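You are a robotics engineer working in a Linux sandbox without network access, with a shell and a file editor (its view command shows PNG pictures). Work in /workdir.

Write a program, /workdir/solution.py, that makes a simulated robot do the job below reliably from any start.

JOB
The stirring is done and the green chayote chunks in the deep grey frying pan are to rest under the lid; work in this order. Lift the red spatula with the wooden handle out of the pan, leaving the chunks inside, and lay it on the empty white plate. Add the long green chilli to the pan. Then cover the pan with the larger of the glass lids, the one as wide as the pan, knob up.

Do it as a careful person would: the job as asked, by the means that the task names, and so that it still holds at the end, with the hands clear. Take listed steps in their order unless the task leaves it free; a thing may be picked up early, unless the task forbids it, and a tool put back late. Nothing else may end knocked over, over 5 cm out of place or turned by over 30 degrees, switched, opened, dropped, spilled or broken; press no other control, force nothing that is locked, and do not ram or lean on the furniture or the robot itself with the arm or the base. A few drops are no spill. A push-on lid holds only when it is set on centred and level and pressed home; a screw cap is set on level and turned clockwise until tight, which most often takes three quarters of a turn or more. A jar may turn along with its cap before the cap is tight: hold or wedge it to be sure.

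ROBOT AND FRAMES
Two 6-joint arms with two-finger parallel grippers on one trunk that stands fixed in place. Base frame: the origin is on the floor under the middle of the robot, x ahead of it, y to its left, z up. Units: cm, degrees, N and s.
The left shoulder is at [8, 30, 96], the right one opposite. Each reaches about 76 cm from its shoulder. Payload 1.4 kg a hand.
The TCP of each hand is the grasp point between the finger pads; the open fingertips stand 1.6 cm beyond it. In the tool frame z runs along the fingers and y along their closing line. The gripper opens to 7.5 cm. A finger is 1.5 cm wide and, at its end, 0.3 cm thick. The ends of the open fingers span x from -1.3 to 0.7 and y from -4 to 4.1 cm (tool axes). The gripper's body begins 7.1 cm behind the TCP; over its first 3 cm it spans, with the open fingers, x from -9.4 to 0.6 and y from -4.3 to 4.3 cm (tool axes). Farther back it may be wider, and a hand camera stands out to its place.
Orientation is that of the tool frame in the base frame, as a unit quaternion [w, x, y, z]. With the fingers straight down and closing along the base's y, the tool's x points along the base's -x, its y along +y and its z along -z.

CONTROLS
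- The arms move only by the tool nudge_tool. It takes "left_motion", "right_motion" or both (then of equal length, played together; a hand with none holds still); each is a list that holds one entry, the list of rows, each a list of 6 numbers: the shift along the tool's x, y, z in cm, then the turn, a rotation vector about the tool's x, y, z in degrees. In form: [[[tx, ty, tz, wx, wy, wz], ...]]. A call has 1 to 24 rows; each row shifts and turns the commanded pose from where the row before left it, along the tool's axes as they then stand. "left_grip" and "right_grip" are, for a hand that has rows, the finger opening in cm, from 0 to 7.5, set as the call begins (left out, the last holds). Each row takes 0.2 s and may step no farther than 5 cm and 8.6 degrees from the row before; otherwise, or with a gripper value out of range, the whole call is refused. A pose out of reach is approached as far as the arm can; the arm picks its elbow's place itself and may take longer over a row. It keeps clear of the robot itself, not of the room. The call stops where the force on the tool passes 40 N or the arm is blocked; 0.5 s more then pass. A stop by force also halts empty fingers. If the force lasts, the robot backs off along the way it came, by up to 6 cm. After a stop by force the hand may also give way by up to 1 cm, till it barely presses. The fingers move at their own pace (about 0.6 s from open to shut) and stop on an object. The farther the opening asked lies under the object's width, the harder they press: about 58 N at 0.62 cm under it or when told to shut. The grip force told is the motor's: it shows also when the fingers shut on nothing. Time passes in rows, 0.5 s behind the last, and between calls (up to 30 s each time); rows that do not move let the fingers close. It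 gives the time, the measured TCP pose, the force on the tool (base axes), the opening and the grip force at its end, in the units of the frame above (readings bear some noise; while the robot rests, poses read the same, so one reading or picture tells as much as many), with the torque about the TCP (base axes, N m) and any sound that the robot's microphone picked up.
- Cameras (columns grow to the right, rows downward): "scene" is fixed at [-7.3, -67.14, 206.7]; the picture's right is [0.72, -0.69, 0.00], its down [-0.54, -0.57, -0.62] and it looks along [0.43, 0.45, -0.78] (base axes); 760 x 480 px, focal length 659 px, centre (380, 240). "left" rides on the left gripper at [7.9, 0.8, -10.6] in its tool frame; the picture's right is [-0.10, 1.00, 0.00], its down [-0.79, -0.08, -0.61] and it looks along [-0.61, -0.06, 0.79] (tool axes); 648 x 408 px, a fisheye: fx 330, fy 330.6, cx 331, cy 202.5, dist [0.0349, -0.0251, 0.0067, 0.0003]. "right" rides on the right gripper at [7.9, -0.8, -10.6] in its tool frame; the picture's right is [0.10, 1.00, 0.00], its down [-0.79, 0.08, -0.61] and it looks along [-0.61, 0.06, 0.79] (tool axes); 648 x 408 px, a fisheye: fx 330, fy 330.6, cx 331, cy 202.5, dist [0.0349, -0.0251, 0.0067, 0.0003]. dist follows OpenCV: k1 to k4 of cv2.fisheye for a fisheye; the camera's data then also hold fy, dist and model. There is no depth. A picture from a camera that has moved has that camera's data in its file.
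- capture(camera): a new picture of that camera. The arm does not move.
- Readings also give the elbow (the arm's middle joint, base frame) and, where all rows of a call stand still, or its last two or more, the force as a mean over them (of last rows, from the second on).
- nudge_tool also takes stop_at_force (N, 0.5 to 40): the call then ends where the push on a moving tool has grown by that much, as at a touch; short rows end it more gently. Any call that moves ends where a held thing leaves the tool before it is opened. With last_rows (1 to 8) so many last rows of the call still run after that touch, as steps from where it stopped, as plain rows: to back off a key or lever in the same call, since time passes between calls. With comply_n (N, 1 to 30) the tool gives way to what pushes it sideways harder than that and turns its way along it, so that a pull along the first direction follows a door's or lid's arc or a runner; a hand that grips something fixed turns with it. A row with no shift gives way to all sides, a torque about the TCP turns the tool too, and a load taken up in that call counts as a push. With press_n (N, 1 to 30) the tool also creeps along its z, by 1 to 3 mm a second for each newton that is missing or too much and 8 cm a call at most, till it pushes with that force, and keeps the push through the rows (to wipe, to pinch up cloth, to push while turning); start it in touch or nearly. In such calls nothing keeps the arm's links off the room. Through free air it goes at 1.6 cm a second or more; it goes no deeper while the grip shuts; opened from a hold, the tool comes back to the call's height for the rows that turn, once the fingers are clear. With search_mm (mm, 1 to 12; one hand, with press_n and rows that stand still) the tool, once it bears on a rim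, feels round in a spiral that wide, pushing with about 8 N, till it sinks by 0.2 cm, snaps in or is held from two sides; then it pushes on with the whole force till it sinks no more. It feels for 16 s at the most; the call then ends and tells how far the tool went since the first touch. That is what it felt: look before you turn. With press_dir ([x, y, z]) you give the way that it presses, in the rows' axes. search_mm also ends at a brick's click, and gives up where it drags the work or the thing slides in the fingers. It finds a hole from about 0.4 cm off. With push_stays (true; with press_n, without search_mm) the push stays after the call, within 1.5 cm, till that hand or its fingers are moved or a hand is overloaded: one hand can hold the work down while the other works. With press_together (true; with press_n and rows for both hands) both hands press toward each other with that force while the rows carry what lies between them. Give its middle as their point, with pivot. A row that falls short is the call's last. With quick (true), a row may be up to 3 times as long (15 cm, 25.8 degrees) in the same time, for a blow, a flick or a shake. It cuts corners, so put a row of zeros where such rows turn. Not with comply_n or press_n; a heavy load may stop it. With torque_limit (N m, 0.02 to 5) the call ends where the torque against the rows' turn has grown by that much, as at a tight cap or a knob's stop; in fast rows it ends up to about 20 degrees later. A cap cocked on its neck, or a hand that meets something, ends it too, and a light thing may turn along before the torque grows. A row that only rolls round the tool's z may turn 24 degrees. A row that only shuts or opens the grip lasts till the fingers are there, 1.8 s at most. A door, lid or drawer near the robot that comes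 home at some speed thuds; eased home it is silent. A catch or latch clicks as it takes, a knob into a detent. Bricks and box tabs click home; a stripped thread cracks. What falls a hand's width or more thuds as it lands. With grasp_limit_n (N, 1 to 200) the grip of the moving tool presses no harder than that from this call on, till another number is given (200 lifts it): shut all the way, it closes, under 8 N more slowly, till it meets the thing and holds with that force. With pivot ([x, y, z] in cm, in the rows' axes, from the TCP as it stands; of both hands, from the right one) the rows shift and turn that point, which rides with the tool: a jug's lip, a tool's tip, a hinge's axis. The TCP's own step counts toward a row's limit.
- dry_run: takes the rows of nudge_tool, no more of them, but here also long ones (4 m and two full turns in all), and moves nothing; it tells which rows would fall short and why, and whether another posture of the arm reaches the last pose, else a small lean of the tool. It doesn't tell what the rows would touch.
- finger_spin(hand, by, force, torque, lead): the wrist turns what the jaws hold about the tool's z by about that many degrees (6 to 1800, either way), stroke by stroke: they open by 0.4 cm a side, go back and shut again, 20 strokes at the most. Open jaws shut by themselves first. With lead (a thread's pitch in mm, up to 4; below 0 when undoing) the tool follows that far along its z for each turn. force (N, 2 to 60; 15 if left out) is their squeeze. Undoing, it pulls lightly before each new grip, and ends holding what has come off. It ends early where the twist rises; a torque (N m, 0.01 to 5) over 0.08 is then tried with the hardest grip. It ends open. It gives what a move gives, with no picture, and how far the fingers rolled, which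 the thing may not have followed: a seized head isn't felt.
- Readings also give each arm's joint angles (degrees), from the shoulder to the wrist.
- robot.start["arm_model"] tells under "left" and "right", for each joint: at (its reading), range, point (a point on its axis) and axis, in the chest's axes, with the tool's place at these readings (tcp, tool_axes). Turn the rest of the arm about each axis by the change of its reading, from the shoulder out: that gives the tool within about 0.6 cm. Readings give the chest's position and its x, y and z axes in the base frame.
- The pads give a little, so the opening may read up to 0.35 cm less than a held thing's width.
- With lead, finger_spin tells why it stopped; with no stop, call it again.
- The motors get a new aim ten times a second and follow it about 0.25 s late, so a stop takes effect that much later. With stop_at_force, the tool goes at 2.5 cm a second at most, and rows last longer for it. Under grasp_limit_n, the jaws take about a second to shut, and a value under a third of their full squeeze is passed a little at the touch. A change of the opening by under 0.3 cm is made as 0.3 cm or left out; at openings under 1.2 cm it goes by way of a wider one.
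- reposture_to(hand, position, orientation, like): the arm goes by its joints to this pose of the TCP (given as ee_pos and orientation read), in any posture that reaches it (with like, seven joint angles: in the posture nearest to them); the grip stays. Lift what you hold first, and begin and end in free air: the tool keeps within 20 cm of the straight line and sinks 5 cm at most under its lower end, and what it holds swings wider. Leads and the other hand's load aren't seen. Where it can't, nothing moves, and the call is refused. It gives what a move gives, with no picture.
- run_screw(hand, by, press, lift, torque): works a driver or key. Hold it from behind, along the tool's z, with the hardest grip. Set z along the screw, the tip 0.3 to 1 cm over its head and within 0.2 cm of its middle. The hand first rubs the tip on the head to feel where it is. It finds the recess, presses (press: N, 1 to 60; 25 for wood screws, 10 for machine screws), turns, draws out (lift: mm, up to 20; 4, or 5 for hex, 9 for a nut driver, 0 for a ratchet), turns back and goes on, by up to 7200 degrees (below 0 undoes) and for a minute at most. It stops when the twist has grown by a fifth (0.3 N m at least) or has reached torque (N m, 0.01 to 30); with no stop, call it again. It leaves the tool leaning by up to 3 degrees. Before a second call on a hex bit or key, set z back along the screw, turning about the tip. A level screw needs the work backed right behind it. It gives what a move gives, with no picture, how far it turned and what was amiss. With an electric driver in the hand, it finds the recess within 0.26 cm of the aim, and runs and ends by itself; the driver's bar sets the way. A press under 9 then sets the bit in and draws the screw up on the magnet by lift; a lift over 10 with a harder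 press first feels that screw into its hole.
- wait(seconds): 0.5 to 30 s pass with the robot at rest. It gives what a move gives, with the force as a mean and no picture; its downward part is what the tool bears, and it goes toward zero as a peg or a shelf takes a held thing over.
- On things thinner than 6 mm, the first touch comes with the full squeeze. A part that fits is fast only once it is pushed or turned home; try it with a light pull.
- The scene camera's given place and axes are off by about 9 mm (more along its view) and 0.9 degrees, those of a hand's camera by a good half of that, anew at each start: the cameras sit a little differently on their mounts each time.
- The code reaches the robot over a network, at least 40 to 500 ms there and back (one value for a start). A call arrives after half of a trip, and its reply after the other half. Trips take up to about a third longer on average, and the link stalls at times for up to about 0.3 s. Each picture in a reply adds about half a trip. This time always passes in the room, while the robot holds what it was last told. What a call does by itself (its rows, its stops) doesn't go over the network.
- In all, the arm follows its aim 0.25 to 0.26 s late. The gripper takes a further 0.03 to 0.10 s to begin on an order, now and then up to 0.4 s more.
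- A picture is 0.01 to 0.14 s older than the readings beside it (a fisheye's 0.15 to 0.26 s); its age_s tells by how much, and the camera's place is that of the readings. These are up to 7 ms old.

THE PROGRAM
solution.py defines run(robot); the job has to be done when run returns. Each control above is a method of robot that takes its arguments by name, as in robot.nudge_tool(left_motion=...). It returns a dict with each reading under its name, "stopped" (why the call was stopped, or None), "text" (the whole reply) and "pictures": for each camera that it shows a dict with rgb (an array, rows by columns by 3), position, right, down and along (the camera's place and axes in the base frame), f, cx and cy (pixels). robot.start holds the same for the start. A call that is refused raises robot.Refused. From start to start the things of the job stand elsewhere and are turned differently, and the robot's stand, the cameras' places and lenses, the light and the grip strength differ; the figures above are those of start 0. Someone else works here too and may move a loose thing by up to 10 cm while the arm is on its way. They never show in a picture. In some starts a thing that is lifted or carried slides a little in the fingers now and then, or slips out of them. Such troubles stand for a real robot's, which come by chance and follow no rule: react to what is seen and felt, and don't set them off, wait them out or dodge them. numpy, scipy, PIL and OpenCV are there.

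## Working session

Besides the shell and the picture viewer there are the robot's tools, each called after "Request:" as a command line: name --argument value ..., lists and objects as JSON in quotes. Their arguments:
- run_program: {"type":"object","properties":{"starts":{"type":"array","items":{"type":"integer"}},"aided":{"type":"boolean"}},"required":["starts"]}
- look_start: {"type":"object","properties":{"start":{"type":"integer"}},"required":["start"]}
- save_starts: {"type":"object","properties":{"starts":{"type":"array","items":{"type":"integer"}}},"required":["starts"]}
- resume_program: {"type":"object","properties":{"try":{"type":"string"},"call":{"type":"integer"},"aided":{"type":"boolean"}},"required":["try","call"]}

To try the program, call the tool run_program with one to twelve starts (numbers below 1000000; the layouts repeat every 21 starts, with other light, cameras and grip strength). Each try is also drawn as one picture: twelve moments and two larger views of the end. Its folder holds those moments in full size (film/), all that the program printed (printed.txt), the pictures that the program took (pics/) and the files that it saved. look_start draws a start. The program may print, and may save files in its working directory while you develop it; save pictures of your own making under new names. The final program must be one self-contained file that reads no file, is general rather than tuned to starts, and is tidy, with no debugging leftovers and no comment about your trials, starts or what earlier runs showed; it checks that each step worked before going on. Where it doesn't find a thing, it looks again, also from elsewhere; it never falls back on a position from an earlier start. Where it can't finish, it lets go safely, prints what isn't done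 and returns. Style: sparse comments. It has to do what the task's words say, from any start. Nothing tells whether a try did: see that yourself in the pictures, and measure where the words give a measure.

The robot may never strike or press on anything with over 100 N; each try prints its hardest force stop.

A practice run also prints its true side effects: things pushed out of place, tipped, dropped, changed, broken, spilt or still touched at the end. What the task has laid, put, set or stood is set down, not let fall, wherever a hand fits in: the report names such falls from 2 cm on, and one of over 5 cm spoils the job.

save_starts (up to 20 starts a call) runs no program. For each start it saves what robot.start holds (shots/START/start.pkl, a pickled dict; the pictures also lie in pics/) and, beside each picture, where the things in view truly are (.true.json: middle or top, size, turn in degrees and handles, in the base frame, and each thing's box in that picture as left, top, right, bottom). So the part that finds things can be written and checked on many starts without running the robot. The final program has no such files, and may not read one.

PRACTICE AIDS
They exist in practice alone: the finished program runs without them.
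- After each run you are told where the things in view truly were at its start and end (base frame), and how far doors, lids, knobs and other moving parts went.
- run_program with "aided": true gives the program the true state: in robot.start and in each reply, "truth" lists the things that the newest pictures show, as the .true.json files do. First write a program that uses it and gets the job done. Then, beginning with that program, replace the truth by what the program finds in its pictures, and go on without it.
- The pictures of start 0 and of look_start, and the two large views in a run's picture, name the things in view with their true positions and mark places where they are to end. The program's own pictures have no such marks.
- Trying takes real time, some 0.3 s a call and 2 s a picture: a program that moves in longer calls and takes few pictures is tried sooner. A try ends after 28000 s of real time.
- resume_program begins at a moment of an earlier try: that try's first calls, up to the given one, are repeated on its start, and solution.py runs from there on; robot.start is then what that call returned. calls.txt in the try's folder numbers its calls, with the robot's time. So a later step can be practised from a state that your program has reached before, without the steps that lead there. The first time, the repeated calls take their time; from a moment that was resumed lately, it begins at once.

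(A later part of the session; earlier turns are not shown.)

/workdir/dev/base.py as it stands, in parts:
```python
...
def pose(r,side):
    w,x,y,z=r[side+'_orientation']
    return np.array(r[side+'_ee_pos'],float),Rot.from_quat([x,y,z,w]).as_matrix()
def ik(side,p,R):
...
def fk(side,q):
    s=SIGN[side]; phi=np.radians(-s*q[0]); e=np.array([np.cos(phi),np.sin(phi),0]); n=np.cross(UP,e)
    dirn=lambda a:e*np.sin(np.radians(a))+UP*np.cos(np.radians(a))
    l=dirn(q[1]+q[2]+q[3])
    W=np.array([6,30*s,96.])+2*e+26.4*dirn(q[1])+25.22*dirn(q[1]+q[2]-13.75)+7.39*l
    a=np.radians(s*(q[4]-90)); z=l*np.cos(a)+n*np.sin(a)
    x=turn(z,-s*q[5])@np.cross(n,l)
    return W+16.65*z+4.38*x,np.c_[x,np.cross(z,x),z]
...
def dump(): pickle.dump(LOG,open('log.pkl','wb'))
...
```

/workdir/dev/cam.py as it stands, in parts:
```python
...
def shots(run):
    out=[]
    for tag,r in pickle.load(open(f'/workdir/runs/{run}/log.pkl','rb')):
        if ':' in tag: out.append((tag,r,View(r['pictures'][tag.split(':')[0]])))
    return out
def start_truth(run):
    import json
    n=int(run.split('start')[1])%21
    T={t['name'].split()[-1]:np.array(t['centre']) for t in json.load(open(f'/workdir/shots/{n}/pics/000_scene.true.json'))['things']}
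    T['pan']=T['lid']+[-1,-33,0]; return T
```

Request:
run_program --starts '[3,16,8,5]' --aided true

```text
start 3: the program ran to its end; ended at 143 s after 97 calls; force stops 0; side effects: none; picture: runs/005_start3/film.png
truly, at the start (base frame, cm): red silicone spatula middle [57.9, 0.3, 97.0], turned -90.0 degrees; side plate middle [57.1, -40.2, 91.0], turned 37.0 degrees; chilli middle [55.0, -22.0, 91.1], turned 0.0 degrees; deep frying pan middle [65.7, 2.4, 95.1], turned 35.0 degrees; glass pan lid middle [59.0, 30.0, 93.7], turned -90.0 degrees; chayote chunk middle [53.0, 6.4, 92.1], turned 172.0 degrees; chayote chunk middle [57.1, 7.9, 92.0], turned 171.0 degrees; chayote chunk middle [62.1, -12.5, 92.4], turned 173.0 degrees; chayote chunk middle [51.9, 4.1, 92.3], turned 171.0 degrees; chayote chunk middle [55.5, -5.4, 91.9], turned 171.0 degrees; chayote chunk middle [55.2, 5.1, 92.4], turned 171.0 degrees; chayote chunk middle [63.0, -11.9, 92.3], turned 173.0 degrees; chayote chunk middle [50.5, 1.8, 91.9], turned 171.0 degrees; chayote chunk middle [59.3, 6.9, 91.9], turned 172.0 degrees; chayote chunk middle [63.0, -9.4, 92.0], turned 170.0 degrees; chayote chunk middle [53.8, 1.1, 92.2], turned 171.0 degrees
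truly, at the end (base frame, cm): red silicone spatula middle [57.9, 0.3, 97.0], turned -90.0 degrees; side plate middle [57.1, -40.2, 91.0], turned 37.0 degrees; chilli middle [55.0, -22.0, 91.1], turned 0.0 degrees; deep frying pan middle [65.7, 2.4, 95.1], turned 35.0 degrees; glass pan lid middle [59.0, 30.0, 93.7], turned -90.0 degrees; chayote chunk middle [51.9, -11.6, 92.1], turned 172.0 degrees; chayote chunk middle [48.2, -7.8, 92.4], turned 173.0 degrees

start 16: the program ran to its end; ended at 139 s after 97 calls; force stops 0; side effects: none; picture: runs/005_start16/film.png
truly, at the start (base frame, cm): red silicone spatula middle [47.9, 5.3, 97.0], turned -90.0 degrees; side plate middle [47.3, -42.3, 91.0], turned 114.0 degrees; chilli middle [45.0, -17.0, 91.1], turned 0.0 degrees; deep frying pan middle [55.7, 7.4, 95.1], turned 35.0 degrees; glass pan lid middle [49.0, 35.0, 93.7], turned -90.0 degrees; chayote chunk middle [43.0, 11.4, 92.1], turned 172.0 degrees; chayote chunk middle [41.9, 9.1, 92.3], turned 171.0 degrees; chayote chunk middle [47.1, 12.9, 92.0], turned 171.0 degrees; chayote chunk middle [40.5, 6.8, 91.9], turned 171.0 degrees; chayote chunk middle [45.2, 10.1, 92.4], turned 171.0 degrees; chayote chunk middle [39.1, 4.9, 92.1], turned 172.0 degrees; chayote chunk middle [37.7, 4.2, 92.0], turned 171.0 degrees; chayote chunk middle [45.0, 7.2, 91.5], turned 171.0 degrees; chayote chunk middle [43.8, 6.1, 92.2], turned 171.0 degrees; chayote chunk middle [41.8, 4.7, 91.8], turned 171.0 degrees; chayote chunk middle [49.3, 11.9, 91.9], turned 172.0 degrees
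truly, at the end (base frame, cm): red silicone spatula middle [47.9, 5.3, 97.0], turned -90.0 degrees; side plate middle [47.3, -42.3, 91.0], turned 114.0 degrees; chilli middle [45.0, -17.0, 91.1], turned 0.0 degrees; deep frying pan middle [55.7, 7.4, 95.1], turned 35.0 degrees; glass pan lid middle [49.0, 35.0, 93.7], turned -90.0 degrees; chayote chunk middle [43.0, 11.4, 92.1], turned 172.0 degrees; chayote chunk middle [41.9, 9.1, 92.3], turned 171.0 degrees; chayote chunk middle [47.1, 12.9, 92.0], turned 171.0 degrees; chayote chunk middle [45.2, 10.1, 92.4], turned 171.0 degrees; chayote chunk middle [40.5, 6.8, 91.9], turned 171.0 degrees; chayote chunk middle [39.1, 4.9, 92.1], turned 172.0 degrees; chayote chunk middle [37.7, 4.2, 92.0], turned 171.0 degrees; chayote chunk middle [49.3, 11.9, 91.9], turned 172.0 degrees; chayote chunk middle [45.0, 7.2, 91.5], turned 171.0 degrees; chayote chunk middle [43.8, 6.1, 92.2], turned 171.0 degrees; chayote chunk middle [41.8, 4.7, 91.8], turned 171.0 degrees
truly, parts that move: middle burner knob turns from 0 (shut) to 170 (open) degrees: 0 at the start, 0 to 0 on the way, 0 at the end; left burner knob turns from 0 (shut) to 170 (open) degrees: 0 at the start, 0 to 0 on the way, 0 at the end

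start 8: the program ran to its end; ended at 142 s after 97 calls; force stops 0; side effects: none; picture: runs/005_start8/film.png
truly, at the start (base frame, cm): red silicone spatula middle [52.9, 10.3, 97.0], turned -90.0 degrees; side plate middle [50.3, -33.3, 91.0], turned -159.0 degrees; chilli middle [50.0, -12.0, 91.1], turned 0.0 degrees; deep frying pan middle [60.7, 12.4, 95.1], turned 35.0 degrees; glass pan lid middle [54.0, 40.0, 93.7], turned -90.0 degrees; chayote chunk middle [48.0, 16.4, 92.1], turned 172.0 degrees; chayote chunk middle [46.9, 14.1, 92.3], turned 171.0 degrees; chayote chunk middle [45.5, 11.8, 91.9], turned 171.0 degrees; chayote chunk middle [42.7, 9.2, 92.0], turned 171.0 degrees; chayote chunk middle [44.1, 9.9, 92.1], turned 172.0 degrees; chayote chunk middle [52.1, 17.9, 92.0], turned 171.0 degrees; chayote chunk middle [50.2, 15.1, 92.4], turned 171.0 degrees; chayote chunk middle [46.8, 9.7, 91.8], turned 171.0 degrees; chayote chunk middle [42.3, 6.4, 92.0], turned 174.0 degrees; chayote chunk middle [48.8, 11.1, 92.2], turned 171.0 degrees; chayote chunk middle [45.7, 7.8, 92.1], turned 174.0 degrees
truly, at the end (base frame, cm): red silicone spatula middle [52.9, 10.3, 97.0], turned -90.0 degrees; side plate middle [50.3, -33.3, 91.0], turned -159.0 degrees; chilli middle [50.0, -12.0, 91.1], turned 0.0 degrees; deep frying pan middle [60.7, 12.4, 95.1], turned 35.0 degrees; glass pan lid middle [54.0, 40.0, 93.7], turned -90.0 degrees; chayote chunk middle [48.0, 16.4, 92.1], turned 172.0 degrees; chayote chunk middle [46.9, 14.1, 92.3], turned 171.0 degrees; chayote chunk middle [45.5, 11.8, 91.9], turned 171.0 degrees; chayote chunk middle [42.7, 9.2, 92.0], turned 171.0 degrees; chayote chunk middle [44.1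, 9.9, 92.1], turned 172.0 degrees; chayote chunk middle [52.1, 17.9, 92.0], turned 171.0 degrees; chayote chunk middle [50.2, 15.1, 92.4], turned 171.0 degrees; chayote chunk middle [42.3, 6.4, 92.0], turned 174.0 degrees; chayote chunk middle [48.8, 11.1, 92.2], turned 171.0 degrees; chayote chunk middle [46.8, 9.7, 91.8], turned 171.0 degrees; chayote chunk middle [45.7, 7.8, 92.1], turned 174.0 degrees

start 5: the program ran to its end; ended at 114 s after 97 calls; force stops 0; side effects: none; picture: runs/005_start5/film.png
truly, at the start (base frame, cm): red silicone spatula middle [57.9, 5.3, 97.0], turned -90.0 degrees; side plate middle [59.0, -36.7, 91.0], turned 0.0 degrees; chilli middle [55.0, -17.0, 91.1], turned 0.0 degrees; deep frying pan middle [65.7, 7.4, 95.1], turned 35.0 degrees; glass pan lid middle [59.0, 35.0, 93.7], turned -90.0 degrees; chayote chunk middle [53.0, 11.4, 92.1], turned 172.0 degrees; chayote chunk middle [57.1, 12.9, 92.0], turned 171.0 degrees; chayote chunk middle [51.9, 9.1, 92.3], turned 171.0 degrees; chayote chunk middle [55.2, 10.1, 92.4], turned 171.0 degrees; chayote chunk middle [50.5, 6.8, 91.9], turned 171.0 degrees; chayote chunk middle [49.1, 4.9, 92.1], turned 172.0 degrees; chayote chunk middle [59.3, 11.9, 91.9], turned 172.0 degrees; chayote chunk middle [51.9, -6.6, 92.1], turned 172.0 degrees; chayote chunk middle [53.8, 6.1, 92.2], turned 171.0 degrees; chayote chunk middle [51.8, 4.7, 91.8], turned 171.0 degrees; chayote chunk middle [61.4, 12.1, 91.9], turned 170.0 degrees
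truly, at the end (base frame, cm): red silicone spatula middle [57.9, 5.3, 97.0], turned -90.0 degrees; side plate middle [59.0, -36.7, 91.0], turned 0.0 degrees; chilli middle [55.0, -17.0, 91.1], turned 0.0 degrees; deep frying pan middle [65.7, 7.4, 95.1], turned 35.0 degrees; glass pan lid middle [59.0, 35.0, 93.7], turned -90.0 degrees; chayote chunk middle [53.0, 11.4, 92.1], turned 172.0 degrees; chayote chunk middle [51.9, 9.1, 92.3], turned 171.0 degrees; chayote chunk middle [50.5, 6.8, 91.9], turned 171.0 degrees; chayote chunk middle [47.7, 4.2, 92.0], turned 171.0 degrees; chayote chunk middle [49.1, 4.9, 92.1], turned 172.0 degrees
```

```bash
cd /workdir/dev; cat >> cam.py <<'EOF'
def rays(s,uv):
    m=(np.asarray(uv,float)-s.o)/s.f
    if s.k is None: X=np.concatenate([m,np.ones_like(m[...,:1])],-1); return X/np.linalg.norm(X,axis=-1,keepdims=True)
    td=np.maximum(np.linalg.norm(m,axis=-1),1e-9); t=td.copy()
    for _ in range(8): t2=t*t; t=td/(1+t2*(s.k[0]+t2*(s.k[1]+t2*(s.k[2]+t2*s.k[3]))))
    return np.concatenate([m*(np.sin(t)/td)[...,None],np.cos(t)[...,None]],-1)
def grip_mask():
    m=np.full((408,648),255,np.uint8)
    cv2.fillPoly(m,[np.array([[235,135],[275,135],[275,305],[395,305],[395,135],[440,135],[585,300],[560,408],[100,408],[75,300]])],0); return m
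EOF
cat > ba.py <<'EOF'
from cam import *
import sys,itertools,scipy.sparse as sp,scipy.sparse.linalg as sl
runs=['005_start3','005_start16','005_start8','005_start5']
V=[];sift=cv2.SIFT_create(1200,contrastThreshold=.02)
for run in runs:
    T=start_truth(run); off=np.array([*T['pan'][:2],0])
    for tag,r,v in shots(run):
        if 'scene' in tag: continue
        k,d=sift.detectAndCompute(cv2.cvtColor(v.rgb,cv2.COLOR_RGB2GRAY),grip_mask())
        v.r=rays(v,np.array([a.pt for a in k])+.25); v.d=np.sqrt(d/d.sum(1,keepdims=True)); v.off=off; v.run=run; v.side=tag[:-1]; v.reading={a:b for a,b in r.items() if a!='pictures'}; V.append(v)
par={}
def find(a):
    while par.setdefault(a,a)!=a: par[a]=par[par[a]]; a=par[a]
    return a
members={}
pairs=[]
for i,j in itertools.combinations(range(len(V)),2):
    a,b=V[i],V[j]; D=np.linalg.norm(a.c-a.off-b.c+b.off)
    if D>18 or D<2: continue
    S=a.d@b.d.T; o=S.argmax(1); s=np.partition(S,-2,1)[:,-2:]; ok=((2-2*s[:,1])<.55*(2-2*s[:,0]))&(S.argmax(0)[o]==np.arange(len(o)))
    ia=np.nonzero(ok)[0]; ib=o[ia]
    if len(ia)<25: continue
    E,m=cv2.findEssentialMat(a.r[ia,:2]/a.r[ia,2:],b.r[ib,:2]/b.r[ib,2:],np.eye(3),cv2.RANSAC,.999,.003)
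    if m is None or m.sum()<20: continue
    for x,y in zip(ia[m[:,0]>0],ib[m[:,0]>0]): pairs.append((-S[x,y],(i,x),(j,y)))
for _,a,b in sorted(pairs):
    ra,rb=find(a),find(b)
    ma,mb=members.setdefault(ra,{a[0]}),members.setdefault(rb,{b[0]})
    if ra!=rb and not ma&mb: par[ra]=rb; mb|=ma
tr={}
for a in list(par): tr.setdefault(find(a),[]).append(a)
tr=[t for t in tr.values() if len(t)>=5]
C=np.array([v.c-v.off for v in V]);A=np.array([v.A for v in V]);C0=C.copy();A0=A.copy()
X=[];obs=[];desc=[]
for t in tr:
    M=np.zeros((3,3));b=np.zeros(3)
    for i,x in t:
        d=A[i]@V[i].r[x];P=np.eye(3)-np.outer(d,d);M+=P;b+=P@C[i]
    M[2,2]+=.02;b[2]+=.02*93
    p=np.linalg.solve(M,b)
    if not(80<p[2]<108 and p[0]>-18 and np.linalg.norm(p[:2])<80):continue
    obs+=[(i,len(X),*V[i].r[x]) for i,x in t];desc+=[V[i].d[x] for i,x in t];X.append(p)
X=np.array(X);obs=np.array(obs);ci=obs[:,0].astype(int);pi=obs[:,1].astype(int);r=obs[:,2:]
print(len(V),len(X),len(obs))
def skew(v): z=0*v[:,0];return np.stack([z,-v[:,2],v[:,1],v[:,2],z,-v[:,0],-v[:,1],v[:,0],z],1).reshape(-1,3,3)
n=len(V)
for it in range(40):
    d=X[pi]-C[ci];L=np.linalg.norm(d,axis=1);u=d/L[:,None];m=np.einsum('nij,nj->ni',A[ci],r)
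    e=(u-m)*330;en=np.linalg.norm(e,axis=1);sc=max(.8,20*.75**it);w=1/np.sqrt(1+(en/sc)**2)/sc*(1 if it<25 else en<3)
    P=(np.eye(3)-u[:,:,None]*u[:,None])/L[:,None,None]*330
    Jc=np.concatenate([-P,skew(m)*330],2)*w[:,None,None];Jp=P*w[:,None,None]
    N=len(e);Jc=sp.bsr_matrix((Jc,ci,np.arange(N+1)),shape=(3*N,6*n)).tocsr()
    H=np.zeros((len(X),3,3));np.add.at(H,pi,Jp.transpose(0,2,1)@Jp);Hi=sp.block_diag(list(np.linalg.inv(H+.05*np.eye(3)))).tocsr()
    Jp=sp.bsr_matrix((Jp,pi,np.arange(N+1)),shape=(3*N,3*len(X))).tocsr()
    ew=(e*w[:,None]).ravel();pw=np.tile([1,1,1,1/.05,1/.05,1/.05],n)**2
    pe=np.c_[C-C0,Rot.from_matrix(A@A0.transpose(0,2,1)).as_rotvec()].ravel()
    B=Jc.T@Jp;gp=Jp.T@ew
    dc=-np.linalg.solve((Jc.T@Jc-B@Hi@B.T).toarray()+np.diag(pw),Jc.T@ew+pw*pe-B@(Hi@gp));dp=-Hi@(gp+B.T@dc)
    dc=dc.reshape(-1,6);C+=dc[:,:3];A=Rot.from_rotvec(dc[:,3:]).as_matrix()@A;X+=dp.reshape(-1,3)
    if it%10==9:print(it,np.median(en),(en<2).mean())
cnt=np.bincount(ci[en<2],minlength=n)
for i,v in enumerate(V): v.ct=C[i]+v.off;v.At=A[i];v.n=cnt[i];del v.d
pickle.dump(V,open('V.pkl','wb'));g=en<1.5;pickle.dump((X,pi[g],np.array(desc)[g].astype(np.float32)),open('map.pkl','wb'))
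EOF
time python3 ba.py; python3 -c "
from cam import *
V=pickle.load(open('V.pkl','rb'))
print(V[0].reading.keys())
for v in V[44:66]:
    print(v.run,v.side,v.n,(v.ct-v.c).round(1),(v.A.T@(v.ct-v.c)).round(1),Rot.from_matrix(v.A.T@v.At).as_rotvec(degrees=True).round(1),Rot.from_matrix(v.At@v.A.T).as_rotvec(degrees=True).round(1))
"
```

```text
176 2963 47220
9 0.7556242933919541 0.8521812791190174
19 0.6526419422670682 0.8547861075815333
29 0.6394234303300586 0.856289707750953
39 0.6366112031004216 0.8566920796272766
dict_keys(['stopped', 'text', 'taken', 'truth'])
005_start16 left 75 [ 0.8 -0.8 -0.4] [ 0.3 -0.5  1. ] [-0.6 -2.4  0.4] [ 1.5  0.8 -1.8]
005_start16 left 70 [ 0.9 -0.3 -0.6] [ 0.4 -0.7  0.6] [-1.  -3.4  0.3] [ 1.5  1.9 -2.6]
005_start16 left 118 [ 1.3 -0.9 -0.5] [ 1.  -0.9  0.9] [-0.5 -5.5  1.1] [ 4.5  1.9 -2.8]
005_start16 left 72 [ 0.7 -0.7 -0.6] [ 0.2 -0.4  1. ] [-0.5 -2.6  0.3] [ 0.8  1.  -2.3]
005_start16 left 100 [ 2.  -0.8 -0.2] [ 1.9 -0.9  0.8] [ 1.  -6.8  3.2] [ 6.4  3.7 -1.7]
005_start16 left 95 [ 1.  -0.2 -0.3] [ 0.8 -0.4  0.5] [ 0.6 -4.3  0.7] [ 2.1  2.3 -3.1]
005_start16 left 137 [ 0.8 -0.3 -0.5] [ 0.5 -0.5  0.7] [ 0.7 -3.1  0.4] [ 1.8  1.  -2.5]
005_start16 left 66 [1.9 0.  0.3] [ 1.7 -0.7  0.6] [ 1.9 -6.1  2.9] [ 5.2  4.1 -2.4]
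005_start16 left 86 [ 0.5 -0.1 -0.4] [ 0.3 -0.4  0.5] [ 1.3 -2.5  0.6] [ 1.1  1.  -2.4]
005_start16 left 116 [1.6 0.4 0.2] [ 1.5 -0.5  0.4] [ 2.7 -5.1  2.5] [ 4.5  3.5 -2.8]
005_start16 left 210 [ 0.3 -0.3 -0.7] [ 0.  -0.7  0.5] [ 1.7 -1.8  1. ] [ 1.7  0.7 -1.9]
005_start16 left 213 [1.4 0.8 0.4] [ 1.5 -0.6  0.5] [ 3.8 -4.4  4.2] [ 6.3  2.4 -2.3]
005_start16 left 158 [ 0.6  0.7 -0.1] [0.9 0.  0.2] [ 3.7 -1.7  3.4] [ 3.5  2.5 -3.1]
005_start16 left 293 [ 0.5  0.7 -0.4] [ 0.9 -0.1  0.3] [ 3.4 -0.9  3.5] [ 3.7  1.6 -2.8]
005_start16 left 258 [ 0.1  0.3 -0.6] [ 0.5 -0.4  0.2] [ 2.6 -0.6  2.6] [ 2.4  1.4 -2.5]
005_start16 left 221 [ 0.   0.1 -0.4] [ 0.3 -0.2  0.2] [ 2.3 -0.5  2.2] [ 1.4  1.1 -2.7]
005_start16 left 345 [ 0.2  0.4 -1.2] [ 1.  -0.6  0.5] [2.  0.5 4.2] [ 4.   1.4 -2.1]
005_start16 left 254 [ 0.1 -0.5 -0.8] [ 0.3 -0.5  0.6] [0.3 0.6 2.6] [ 1.8  0.4 -1.9]
005_start16 left 232 [-0.2  0.3 -0.8] [ 0.6 -0.3  0.5] [0.6 0.9 4.8] [ 2.9  2.7 -2.9]
005_start16 left 318 [ 0.   0.2 -1.2] [ 0.6 -0.5  0.9] [-0.1  1.   5. ] [ 3.7  2.2 -2.9]
005_start16 left 349 [ 0.3  0.7 -1.4] [ 0.9 -0.5  1.2] [0.1 0.7 6.1] [ 5.   2.1 -2.8]
005_start16 left 135 [-0.2 -0.8 -1.5] [ 1.  -1.1  0.8] [-1.1  0.5  4.4] [ 3.1  2.  -2.8]
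real	1m19.915s
user	2m14.958s
sys	0m2.049s
```

```bash
cd /workdir/dev; cat > model.py <<'EOF'
from cam import *
from scipy.optimize import least_squares
np.set_printoptions(linewidth=200,suppress=True,precision=2)
V=pickle.load(open('V.pkl','rb'))
i=0
for run in ['005_start3','005_start16','005_start8','005_start5']:
    prev={}
    for tag,r in pickle.load(open(f'../runs/{run}/log.pkl','rb')):
        if tag=='go': before,last=globals().get('last'),r
        elif tag in('left:','right:'):
            v=V[i];i+=1;v.q=np.delete(last[v.side+'_joint angles'],2);v.p,v.R=pose(last,v.side);v.dq=v.q-np.delete(before[v.side+'_joint angles'],2)
for v in V:
    v.mc=v.R.T@(v.c-v.p);v.mA=v.R.T@v.A
    v.Rt=v.At@v.mA.T; v.pt=v.ct-v.Rt@v.mc
    v.e=ik(v.side,v.pt,v.Rt)-ik(v.side,v.p,v.R)
if __name__=='__main__':
  for v in V[44:66]: print(v.q.round(),v.e.round(1),(v.pt-v.p).round(1))
  for k in range(8):
    G=[v for v in V[22*k:22*k+22] if v.n>60]
    def res(x):
        o=[]
        for v in G:
            q=ik(v.side,v.p,v.R);p,R=fk(v.side,q+x[:6])
            c=p+R@(v.mc+x[6:9]);A=R@Rot.from_rotvec(x[9:12],degrees=True).as_matrix()@v.mA
            o.append(np.r_[(c-v.ct)/.2,Rot.from_matrix(A@v.At.T).as_rotvec(degrees=True)/.4])
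        return np.r_[np.ravel(o),x[:6]/3,x[6:9]/.3,x[9:12]/.3]
    s=least_squares(res,np.zeros(12));r=s.fun[:-12].reshape(-1,6)*[.2,.2,.2,.4,.4,.4]
    print(G[0].run,G[0].side,len(G),s.x.round(1),'rms',r.std(0),'tcp',np.mean([v.pt-v.p for v in G],0),np.std([v.pt-v.p for v in G],0))
EOF
python3 model.py
```

```text
[ -16.   -8.   98.   54.   52. -112.] [ 1.6  1.   0.1  0.1  1.2 -1.4] [ 0.3 -0.7 -0.7]
[  -3.   12.   63.   76.   71. -110.] [ 0.2  2.  -1.6  2.4  0.3 -3.1] [ 0.2 -0.1 -0.9]
[  30.  -12.   86.   72.   94. -108.] [-0.2  2.5 -0.9  1.9  1.  -4.1] [ 0.6  0.  -1. ]
[-19.  -5.  76.  82.  59. -99.] [ 1.7  0.2  1.3 -0.2  0.7 -1.2] [ 0.2 -0.8 -0.8]
[ 52.   5.  85.  80. 138. -81.] [-2.1  2.5 -1.5  1.8  0.6 -6. ] [ 1.2  0.5 -0.4]
[  6.  -7.  88.  76.  82. -80.] [ 0.4  1.9 -0.7  1.8  0.7 -3.2] [ 0.1 -0.  -0.7]
[ -1. -12.  84.  81.  62. -77.] [ 1.4  1.   0.8  0.1  1.1 -2. ] [ 0.2 -0.3 -0.9]
[ 38.  21.  58.  80. 125. -63.] [-1.5  3.3 -3.7  3.7  0.3 -5.2] [ 0.9  0.8 -0.4]
[-10.   4.  77.  76.  59. -53.] [ 1.   0.9  0.3  0.7  0.7 -2.1] [-0.  -0.3 -0.8]
[ 36.   3.  82.  76. 115. -46.] [-1.5  2.4 -1.2  2.1  0.3 -5.1] [ 0.7  0.9 -0.6]
[-12. -14.  83.  77.  54. -36.] [ 2.3 -0.3  2.4 -1.3  1.8 -0.7] [ 0.  -0.6 -1.1]
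[ 46.  -0.  85.  62. 120. -22.] [-1.7  2.5 -1.   1.9  0.3 -5.5] [ 0.9  1.1 -0.8]
[26. -3. 85. 78. 91.  4.] [-0.   2.2 -0.7  2.1  1.  -3.6] [-0.   0.6 -0.8]
[24.  6. 70. 76. 81. 11.] [ 0.1  2.3 -1.3  2.6  1.3 -3.7] [ 0.1  0.6 -1. ]
[ 4. -4. 86. 69. 67. 13.] [ 1.   1.2  0.1  1.2  1.3 -2.6] [-0.2  0.  -1. ]
[ 2. -1. 84. 80. 63. 15.] [ 1.2  1.1 -0.1  1.1  0.9 -2. ] [-0.3 -0.2 -0.7]
[16. -8. 81. 65. 74. 44.] [ 0.7  1.6  0.1  1.6  1.7 -3.4] [ 0.   0.2 -1.6]
[-0. -1. 85. 64. 47. 72.] [ 1.3  1.3 -0.6  1.   1.3 -2. ] [-0.  -0.5 -0.9]
[18.  2. 83. 71. 88. 76.] [ 0.2  2.4 -1.9  3.1  0.8 -3.3] [-0.4  0.3 -0.9]
[27. -4. 81. 78. 87. 84.] [ 0.1  2.4 -1.1  2.4  1.  -3.5] [-0.1  0.4 -1.2]
[41.  2. 71. 79. 99. 85.] [-0.8  2.6 -1.3  2.8  0.5 -4.4] [ 0.2  0.8 -1.5]
[  9.  -7.  69.  82.  77. 105.] [ 1.7  1.1  0.5  1.4  1.6 -2.4] [-0.3 -0.5 -1.5]
005_start3 left 22 [ 0.4 -0.9  1.1 -0.8  1.4  2.1  0.3 -0.2 -0.6  0.1  0.1  0. ] rms [0.18 0.22 0.08 0.41 0.3  0.19] tcp [-0.67  0.06  0.45] [0.2  0.27 0.21]
005_start3 right 22 [ 1.2 -1.9  2.3 -4.1  1.1  2.3 -0.4 -0.  -1.1  0.2 -0.4  0. ] rms [0.13 0.1  0.21 0.1  0.09 0.12] tcp [-0.36  0.18  1.53] [0.36 0.57 0.34]
005_start16 left 22 [-0.3  2.  -3.4  4.9  0.5 -4.  -0.   0.   1.3 -0.2 -0.1  0. ] rms [0.19 0.16 0.2  0.39 0.37 0.15] tcp [ 0.19  0.11 -0.92] [0.41 0.55 0.31]
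005_start16 right 21 [ 1.   0.2 -0.8  0.5  1.3 -0.5  0.5  0.2 -0.4  0.1 -0.2 -0.1] rms [0.07 0.06 0.21 0.25 0.21 0.16] tcp [-0.58  0.21  0.47] [0.21 0.39 0.19]
005_start8 left 22 [ 0.4 -0.  -0.3  0.7  1.6 -1.2 -0.7 -0.1  0.8 -0.  -0.6  0. ] rms [0.17 0.14 0.12 0.49 0.3  0.16] tcp [ 0.63  0.01 -0.41] [0.36 0.58 0.38]
005_start8 right 21 [-0.5  0.7 -1.2  1.  -0.9  1.7 -0.1  0.   0.4  0.4 -0.2  0. ] rms [0.15 0.14 0.18 0.29 0.37 0.22] tcp [ 0.38  0.03 -0.18] [0.17 0.13 0.26]
005_start5 left 21 [-0.6  0.8 -1.   2.5  0.2  1.8 -0.1 -0.1  0.5 -0.1  0.1 -0. ] rms [0.16 0.11 0.2  0.45 0.22 0.21] tcp [ 0.1   0.2  -0.71] [0.34 0.37 0.24]
005_start5 right 21 [ 0.7  1.  -1.2  0.5  1.2 -2.3  0.3  0.1 -0.1 -0.3  0.1 -0.1] rms [0.11 0.1  0.22 0.29 0.37 0.17] tcp [ 0.06  0.24 -0.1 ] [0.16 0.27 0.2 ]
```

```bash
cd /workdir/dev; cat > tips.py <<'EOF'
from model import *
def tips(g):
    t=(np.median(g[250:300,190:230])+np.median(g[120:250,300:360]))/2
    n,l=cv2.connectedComponents(cv2.morphologyEx((g<t).astype(np.uint8),cv2.MORPH_OPEN,np.ones((3,3))))
    out=[]
    for a,b,seed in((200,300,(280,210)),(370,470,(280,460))):
        m=l[:,a:b]==l[seed];y=np.nonzero(m.any(1))[0][0];out.append([a+np.nonzero(m[y:y+4])[1].mean(),y])
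    return np.array(out)
if __name__=='__main__':
  ims=[]
  for k in range(8):
    G=V[22*k:22*k+22];g=np.percentile([v.rgb.mean(2) for v in G],85,axis=0);u=tips(g);v=G[0]
    d=rays(v,u)@v.mA.T
    s=np.linalg.lstsq(np.c_[-d[0],d[1]],[0,7.7,0],rcond=None)[0];P=v.mc+d*s[:,None]
    print(v.run,v.side,u.ravel(),P.mean(0),P[1]-P[0],v.mc);ims.append(g)
  cv2.imwrite('z.png',np.vstack([np.hstack(ims[:2]),np.hstack(ims[2:4])]))
EOF
python3 tips.py
```

```text
005_start3 left [246.84 178.   418.45 163.  ] [0.2  0.04 1.59] [0.03 7.7  0.02] [  7.83   0.75 -10.67]
005_start3 right [244.07 144.   419.37 159.  ] [ 1.21 -0.19  1.89] [0.02 7.7  0.01] [  7.99  -0.94 -10.54]
005_start16 left [240.27 183.   419.33 169.  ] [ 0.33 -0.03  0.97] [-0.03  7.7  -0.02] [  7.85   0.76 -10.61]
005_start16 right [241.25 163.   408.57 176.  ] [ 0.18 -0.37  2.03] [0.04 7.7  0.03] [  8.01  -0.9  -10.6 ]
005_start8 left [232.33 168.   423.89 151.  ] [1.59 0.05 0.57] [0.01 7.7  0.01] [  8.     0.9  -10.59]
005_start8 right [242.46 161.   421.65 176.  ] [ 0.58 -0.07  1.08] [0.  7.7 0. ] [  7.83  -0.86 -10.67]
005_start5 left [241.27 178.   422.54 163.  ] [0.77 0.12 0.98] [-0.   7.7 -0. ] [  7.98   0.88 -10.59]
005_start5 right [238.96 165.   411.63 179.  ] [ 0.16 -0.23  1.55] [-0.   7.7 -0. ] [  7.85  -0.77 -10.59][ WARN:0@1.908] global loadsave.cpp:1063 imwrite_ Unsupported depth image for selected encoder is fallbacked to CV_8U.
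```

```bash
cd /workdir/dev; cat > model2.py <<'EOF'
from tips import *
def grav(side,q):
    def U(q):
        p,R=fk(side,q);a=np.radians
        return .9*(p+R@[-3.5,0,-11])[2]+1.2*26.4*np.cos(a(q[1]))+.8*25.2*np.cos(a(q[1]+q[2]-13.75))
    return np.array([-(U(q+d)-U(q-d))/.2*57.3*.098 for d in .1*np.eye(6)])
for v in V: v.q=ik(v.side,v.p,v.R);v.g=grav(v.side,v.q)
for name,sb,sg,st,sk in (('off',1e-3,1e-3,1e-3,1e-3),('off+base',1e-3,1e-3,1,1e-3),('+dir',1,1e-3,1,1e-3),('+grav',1e-3,1,1,1e-3),('+gravsign',1e-3,1,1,1)):
  print(name)
  for k in range(8):
    G=V[22*k:22*k+22];g=np.percentile([v.rgb.mean(2) for v in G],85,axis=0);u=tips(g);v=G[0]
    d=rays(v,u)@v.mA.T
    s=np.linalg.lstsq(np.c_[-d[0],d[1]],[0,7.7,0],rcond=None)[0];m=np.array([.6,0,1.35])-(v.mc+d*s[:,None]).mean(0)
    G=[v for v in G if v.n>60]
    def res(x):
        o=[]
        for v in G:
            p,R=fk(v.side,v.q+x[:6]+x[15:21]*np.sign(v.dq)+x[21:27]*v.g+x[27:33]*np.tanh(v.g/.1))
            c=p+R@(v.mc+m+x[6:9])+x[12:15];A=R@Rot.from_rotvec(x[9:12],degrees=True).as_matrix()@v.mA
            o.append(np.r_[(c-v.ct)/.1,Rot.from_matrix(A@v.At.T).as_rotvec(degrees=True)/.2])
        return np.r_[np.ravel(o),x[:6]/3,x[6:9]/.1,x[9:12]/.3,x[12:15]/st,x[15:21]/sb,x[21:27]/sg/[1,.2,.2,1,1,1],x[27:]/sk]
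    s=least_squares(res,np.zeros(33));r=s.fun[:-33].reshape(-1,6)*[.1,.1,.1,.2,.2,.2]
    if name=='+dir' and k>2: continue
    print(' ',s.x[:15].round(1),*([s.x[15:21].round(1)] if sb==1 else []),*([s.x[22:27]] if sg==1 else []),*([s.x[28:].round(1)] if sk==1 else []),'rms',r[:,:3].std().round(2),r[:,3:].std().round(2))
EOF
python3 model2.py
```

```text
off
  [ 0.4 -0.9  1.1 -0.8  1.4  2.2 -0.1 -0.1 -0.3  0.1  0.1  0.2 -0.  -0.  -0. ] rms 0.18 0.34
  [ 1.2 -1.9  2.3 -4.1  1.1  2.1  0.2 -0.1 -0.5  0.2 -0.4  0.3 -0.  -0.  -0. ] rms 0.16 0.12
  [-0.3  2.  -3.3  4.8  0.4 -4.  -0.3 -0.   0.8 -0.3 -0.1  0.1  0.  -0.   0. ] rms 0.2 0.36
  [ 1.   0.3 -0.7  0.4  1.3 -0.8  0.1 -0.1  0.2  0.1 -0.2  0.2  0.   0.   0. ] rms 0.13 0.22
  [ 0.4 -0.1 -0.3  0.8  1.6 -1.2  0.3 -0.   0.1 -0.  -0.6  0.  -0.  -0.  -0. ] rms 0.16 0.37
  [-0.5  0.7 -1.2  1.  -0.9  1.6 -0.1 -0.   0.1  0.4 -0.2  0.1  0.  -0.  -0. ] rms 0.17 0.32
  [-0.6  0.8 -1.1  2.6  0.2  1.8  0.  -0.   0.2 -0.1  0.1 -0.   0.  -0.   0. ] rms 0.17 0.33
  [ 0.7  1.  -1.2  0.5  1.2 -2.4 -0.1 -0.1  0.1 -0.3  0.1  0.1  0.  -0.   0. ] rms 0.16 0.31
off+base
  [-1.1 -0.3  0.3 -0.7  0.5  1.1 -0.1 -0.1 -0.2 -0.1  0.2  0.1 -0.7 -0.7  0. ] rms 0.09 0.18
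  [ 1.3 -0.4 -0.4 -3.   1.2  2.2  0.1 -0.1 -0.   0.2 -0.3  0.2 -0.8 -0.5 -0.1] rms 0.08 0.11
  [-1.5  0.  -0.5  4.1  0.  -5.  -0.1  0.  -0.  -0.3 -0.1  0.   0.9 -1.1 -0.3] rms 0.08 0.2
  [ 1.2 -0.5  0.5  0.   1.4 -0.6  0.1 -0.1 -0.1  0.1 -0.2  0.1  0.5  0.2 -0.1] rms 0.11 0.22
  [-0.9 -0.2 -0.1  0.8  1.  -2.3  0.2  0.1 -0.1  0.  -0.6 -0.1 -0.  -0.9 -0.1] rms 0.07 0.22
  [ 0.7  0.2 -0.7  0.9 -0.3  2.6 -0.1 -0.  -0.   0.3 -0.2  0.1  0.7 -0.5 -0.1] rms 0.11 0.19
  [-1.4 -0.1  0.2  2.3 -0.2  1.1  0.1  0.1 -0.2 -0.1  0.2 -0.1  0.4 -0.7 -0.1] rms 0.1 0.26
  [ 1.3  0.3 -0.3  0.3  1.6 -1.9 -0.1 -0.  -0.1 -0.3  0.   0.   0.6 -0.2 -0.1] rms 0.13 0.27
+dir
  [-1.1 -0.3  0.3 -0.8  0.5  1.3 -0.1 -0.1 -0.2 -0.1  0.2  0.1 -0.8 -0.7  0. ] [-0.  -0.  -0.  -0.   0.1 -0.2] rms 0.09 0.15
  [ 1.4 -0.3 -0.4 -3.   1.2  2.3  0.1 -0.1 -0.1  0.2 -0.3  0.2 -0.8 -0.5 -0.1] [-0.  -0.   0.   0.  -0.  -0.1] rms 0.07 0.11
  [-1.5  0.2 -0.8  4.1  0.  -5.  -0.1  0.  -0.  -0.3 -0.1 -0.   0.9 -1.1 -0.4] [-0.1 -0.  -0.  -0.1  0.1 -0. ] rms 0.08 0.18
+grav
  [-1.1 -0.2 -0.1 -0.6  0.5  1.1 -0.1 -0.1 -0.2 -0.1  0.2  0.1 -0.8 -0.7 -0. ] [ 0.    0.06  0.03 -0.72 -0.68] rms 0.09 0.15
  [ 1.3 -0.3 -0.7 -2.8  1.2  2.2  0.1 -0.1 -0.1  0.2 -0.4  0.2 -0.8 -0.5 -0.1] [-0.    0.06 -0.17 -0.37  0.32] rms 0.07 0.1
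  [-1.5 -0.1 -0.2  3.9  0.  -5.1 -0.1  0.   0.  -0.3 -0.1  0.   0.9 -1.1 -0.3] [ 0.04 -0.05 -0.03 -1.07  0.11] rms 0.09 0.15
  [ 1.2 -0.1  0.1  0.3  1.5 -0.6  0.1 -0.1 -0.1  0.1 -0.2  0.2  0.4  0.1 -0.2] [-0.04  0.   -0.11 -1.47  0.32] rms 0.1 0.18
  [-0.9 -0.1 -0.   0.8  1.1 -2.3  0.2  0.1 -0.1  0.  -0.6 -0.1 -0.1 -0.9 -0.1] [ 0.01 -0.03  0.06 -1.41 -0.19] rms 0.07 0.16
  [ 0.8  0.2 -0.4  0.9 -0.2  2.6 -0.1 -0.  -0.1  0.3 -0.3  0.1  0.7 -0.5 -0.1] [ 0.   -0.05 -0.03 -0.93 -0.69] rms 0.11 0.17
  [-1.5  0.1  0.2  2.3 -0.2  1.   0.1  0.1 -0.2 -0.1  0.1 -0.1  0.4 -0.7 -0.2] [-0.01 -0.02 -0.03 -1.8   0.29] rms 0.1 0.17
  [ 1.4  0.3 -0.6  0.3  1.8 -1.9 -0.1 -0.  -0.1 -0.3 -0.   0.   0.6 -0.2 -0.1] [ 0.01  0.06 -0.01 -2.02  0.05] rms 0.12 0.2
+gravsign
  [-1.1 -0.2 -0.1 -0.6  0.5  1.1 -0.1 -0.1 -0.2 -0.1  0.2  0.1 -0.8 -0.7 -0. ] [ 0.    0.06  0.07 -0.81  0.01] [-0.  -0.  -0.1  0.  -0.2] rms 0.09 0.15
  [ 1.3 -0.3 -0.6 -2.5  1.3  2.2  0.1 -0.1 -0.1  0.2 -0.4  0.2 -0.8 -0.5 -0.1] [-0.    0.05 -0.17 -0.61 -0.01] [-0.  -0.1 -0.3  0.1  0.1] rms 0.07 0.1
  [-1.5 -0.1 -0.2  3.8  0.1 -5.1 -0.1  0.   0.  -0.3 -0.1  0.   0.9 -1.1 -0.3] [ 0.04 -0.04 -0.04 -0.87  0.01] [-0.  -0.   0.1 -0.1  0. ] rms 0.09 0.15
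  [ 1.2 -0.1  0.1  0.2  1.4 -0.6  0.1 -0.1 -0.1  0.1 -0.2  0.2  0.4  0.1 -0.2] [-0.04 -0.   -0.1  -0.7  -0.01] [-0.   0.   0.  -0.2  0.1] rms 0.1 0.17
  [-0.9 -0.1 -0.   0.6  1.1 -2.3  0.2  0.1 -0.1  0.  -0.6 -0.1 -0.1 -0.9 -0.1] [ 0.01 -0.02  0.06 -1.24  0.  ] [-0.  -0.   0.2 -0.  -0.1] rms 0.07 0.16
  [ 0.8  0.2 -0.4  0.8 -0.2  2.6 -0.1 -0.  -0.1  0.3 -0.3  0.1  0.7 -0.5 -0.1] [ 0.   -0.05 -0.01 -0.68 -0.03] [ 0.  -0.   0.1 -0.1 -0.1] rms 0.11 0.17
  [-1.5  0.1  0.2  2.  -0.2  1.   0.1  0.1 -0.2 -0.1  0.1 -0.1  0.4 -0.7 -0.2] [-0.01 -0.02 -0.04 -1.13  0.06] [ 0.   0.   0.2 -0.2  0.1] rms 0.1 0.17
  [ 1.4  0.3 -0.6  0.3  1.8 -1.9 -0.1 -0.  -0.1 -0.3 -0.   0.   0.6 -0.2 -0.1] [ 0.01  0.06  0.   -2.41  0.05] [ 0.  -0.1  0.   0.1  0. ] rms 0.12 0.2
```

```bash
cd /workdir/dev; cat > model3.py <<'EOF'
from tips import *
import scipy.sparse as sp
HOME=np.array([0,8,118.3,53.7,90,0])
for k in range(8):
    G=V[22*k:22*k+22];g=np.percentile([v.rgb.mean(2) for v in G],85,axis=0);u=tips(g);v=G[0]
    d=rays(v,u)@v.mA.T
    s=np.linalg.lstsq(np.c_[-d[0],d[1]],[0,7.7,0],rcond=None)[0]
    for v in G:
        v.k=k;v.tip=(d*s[:,None]).mean(0);v.q=ik(v.side,v.p,v.R)
        U=lambda q:(lambda p,R:(p+R@[-3.5,0,-11])[2])(*fk(v.side,q))
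        v.g=np.array([-(U(v.q+d)-U(v.q-d))/.2*57.3*.088 for d in .1*np.eye(6)])
W=[v for v in V if v.n>60]
def res(X):
    o=[];g=X[:13];Rg=Rot.from_rotvec(g[:3],degrees=True).as_matrix();x8=X[13:].reshape(8,16)
    Ms=Rot.from_rotvec(x8[:,9:12],degrees=True).as_matrix()
    sh=[fk(V[22*k].side,HOME)[0]-fk(V[22*k].side,HOME+x8[k,:6])[0] for k in range(8)]
    for v in W:
        x=x8[v.k];p,R=fk(v.side,v.q+x[:6]+v.g*[0,0,0,g[11],g[10]+x[15],g[12]])
        c=p+sh[v.k]+R@(g[7:10]+x[6:9]-Ms[v.k]@v.tip)+x[12:15];A=R@Ms[v.k]@v.mA
        E=A@(Rg@v.At).T
        o.append(np.r_[(c-(Rg@(v.ct-v.off)*(1+g[6]/100)+v.off+g[3:6]))/.1,np.array([E[2,1]-E[1,2],E[0,2]-E[2,0],E[1,0]-E[0,1]])*28.65/.17])
    return np.r_[np.ravel(o),(x8/[.5,.5,.5,3,2,3,.1,.1,.1,.3,.3,.3,.5,.5,.5,.5]).ravel()]
s=least_squares(res,np.zeros(13+128),max_nfev=6);r=s.fun[:-128].reshape(-1,6)*[.1,.1,.1,.17,.17,.17]
print(s.x[:13]);print(s.x[13:].reshape(8,16).round(1));print(r.std(0));np.save('gauge.npy',s.x[:7])
EOF
time python3 model3.py
```

```text
[-0.06  1.33 -1.17 -2.4  -0.5  -0.98  0.23  0.68 -0.02  1.28  0.53  0.16  0.61]
[[ 0.1  0.4  0.  -0.2  0.1  1.4 -0.  -0.  -0.   0.   0.3 -0.   0.1 -0.1  0.   0. ]
 [ 0.2  0.2 -0.2 -2.8  0.9  2.8  0.  -0.   0.   0.2 -0.2  0.1  0.2  0.   0.1  0.8]
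 [-0.3  0.4 -0.   4.2 -0.3 -4.8 -0.1  0.1  0.1 -0.2  0.1 -0.  -0.  -0.3  0.   0.3]
 [ 0.1  0.2  0.3  0.4  0.9 -0.   0.  -0.   0.   0.2 -0.1  0.  -0.2  0.1 -0.1 -0.3]
 [ 0.3  0.5 -0.   1.1  0.8 -2.   0.  -0.  -0.   0.  -0.4  0.   0.2  0.   0.  -0.1]
 [-0.3  0.6 -0.1  0.9 -0.7  3.1 -0.   0.   0.   0.3 -0.2  0.  -0.2  0.3  0.   0.1]
 [-0.2  0.7 -0.2  2.9 -0.5  1.4  0.   0.  -0.1 -0.   0.3 -0.   0.1 -0.1  0.  -0.3]
 [ 0.2  0.7  0.2  0.4  1.4 -1.4  0.   0.  -0.  -0.3  0.1 -0.  -0.2 -0.  -0.1 -0.7]]
[0.06 0.07 0.08 0.09 0.09 0.12]
real	0m20.693s
user	0m21.001s
sys	0m0.403s
```

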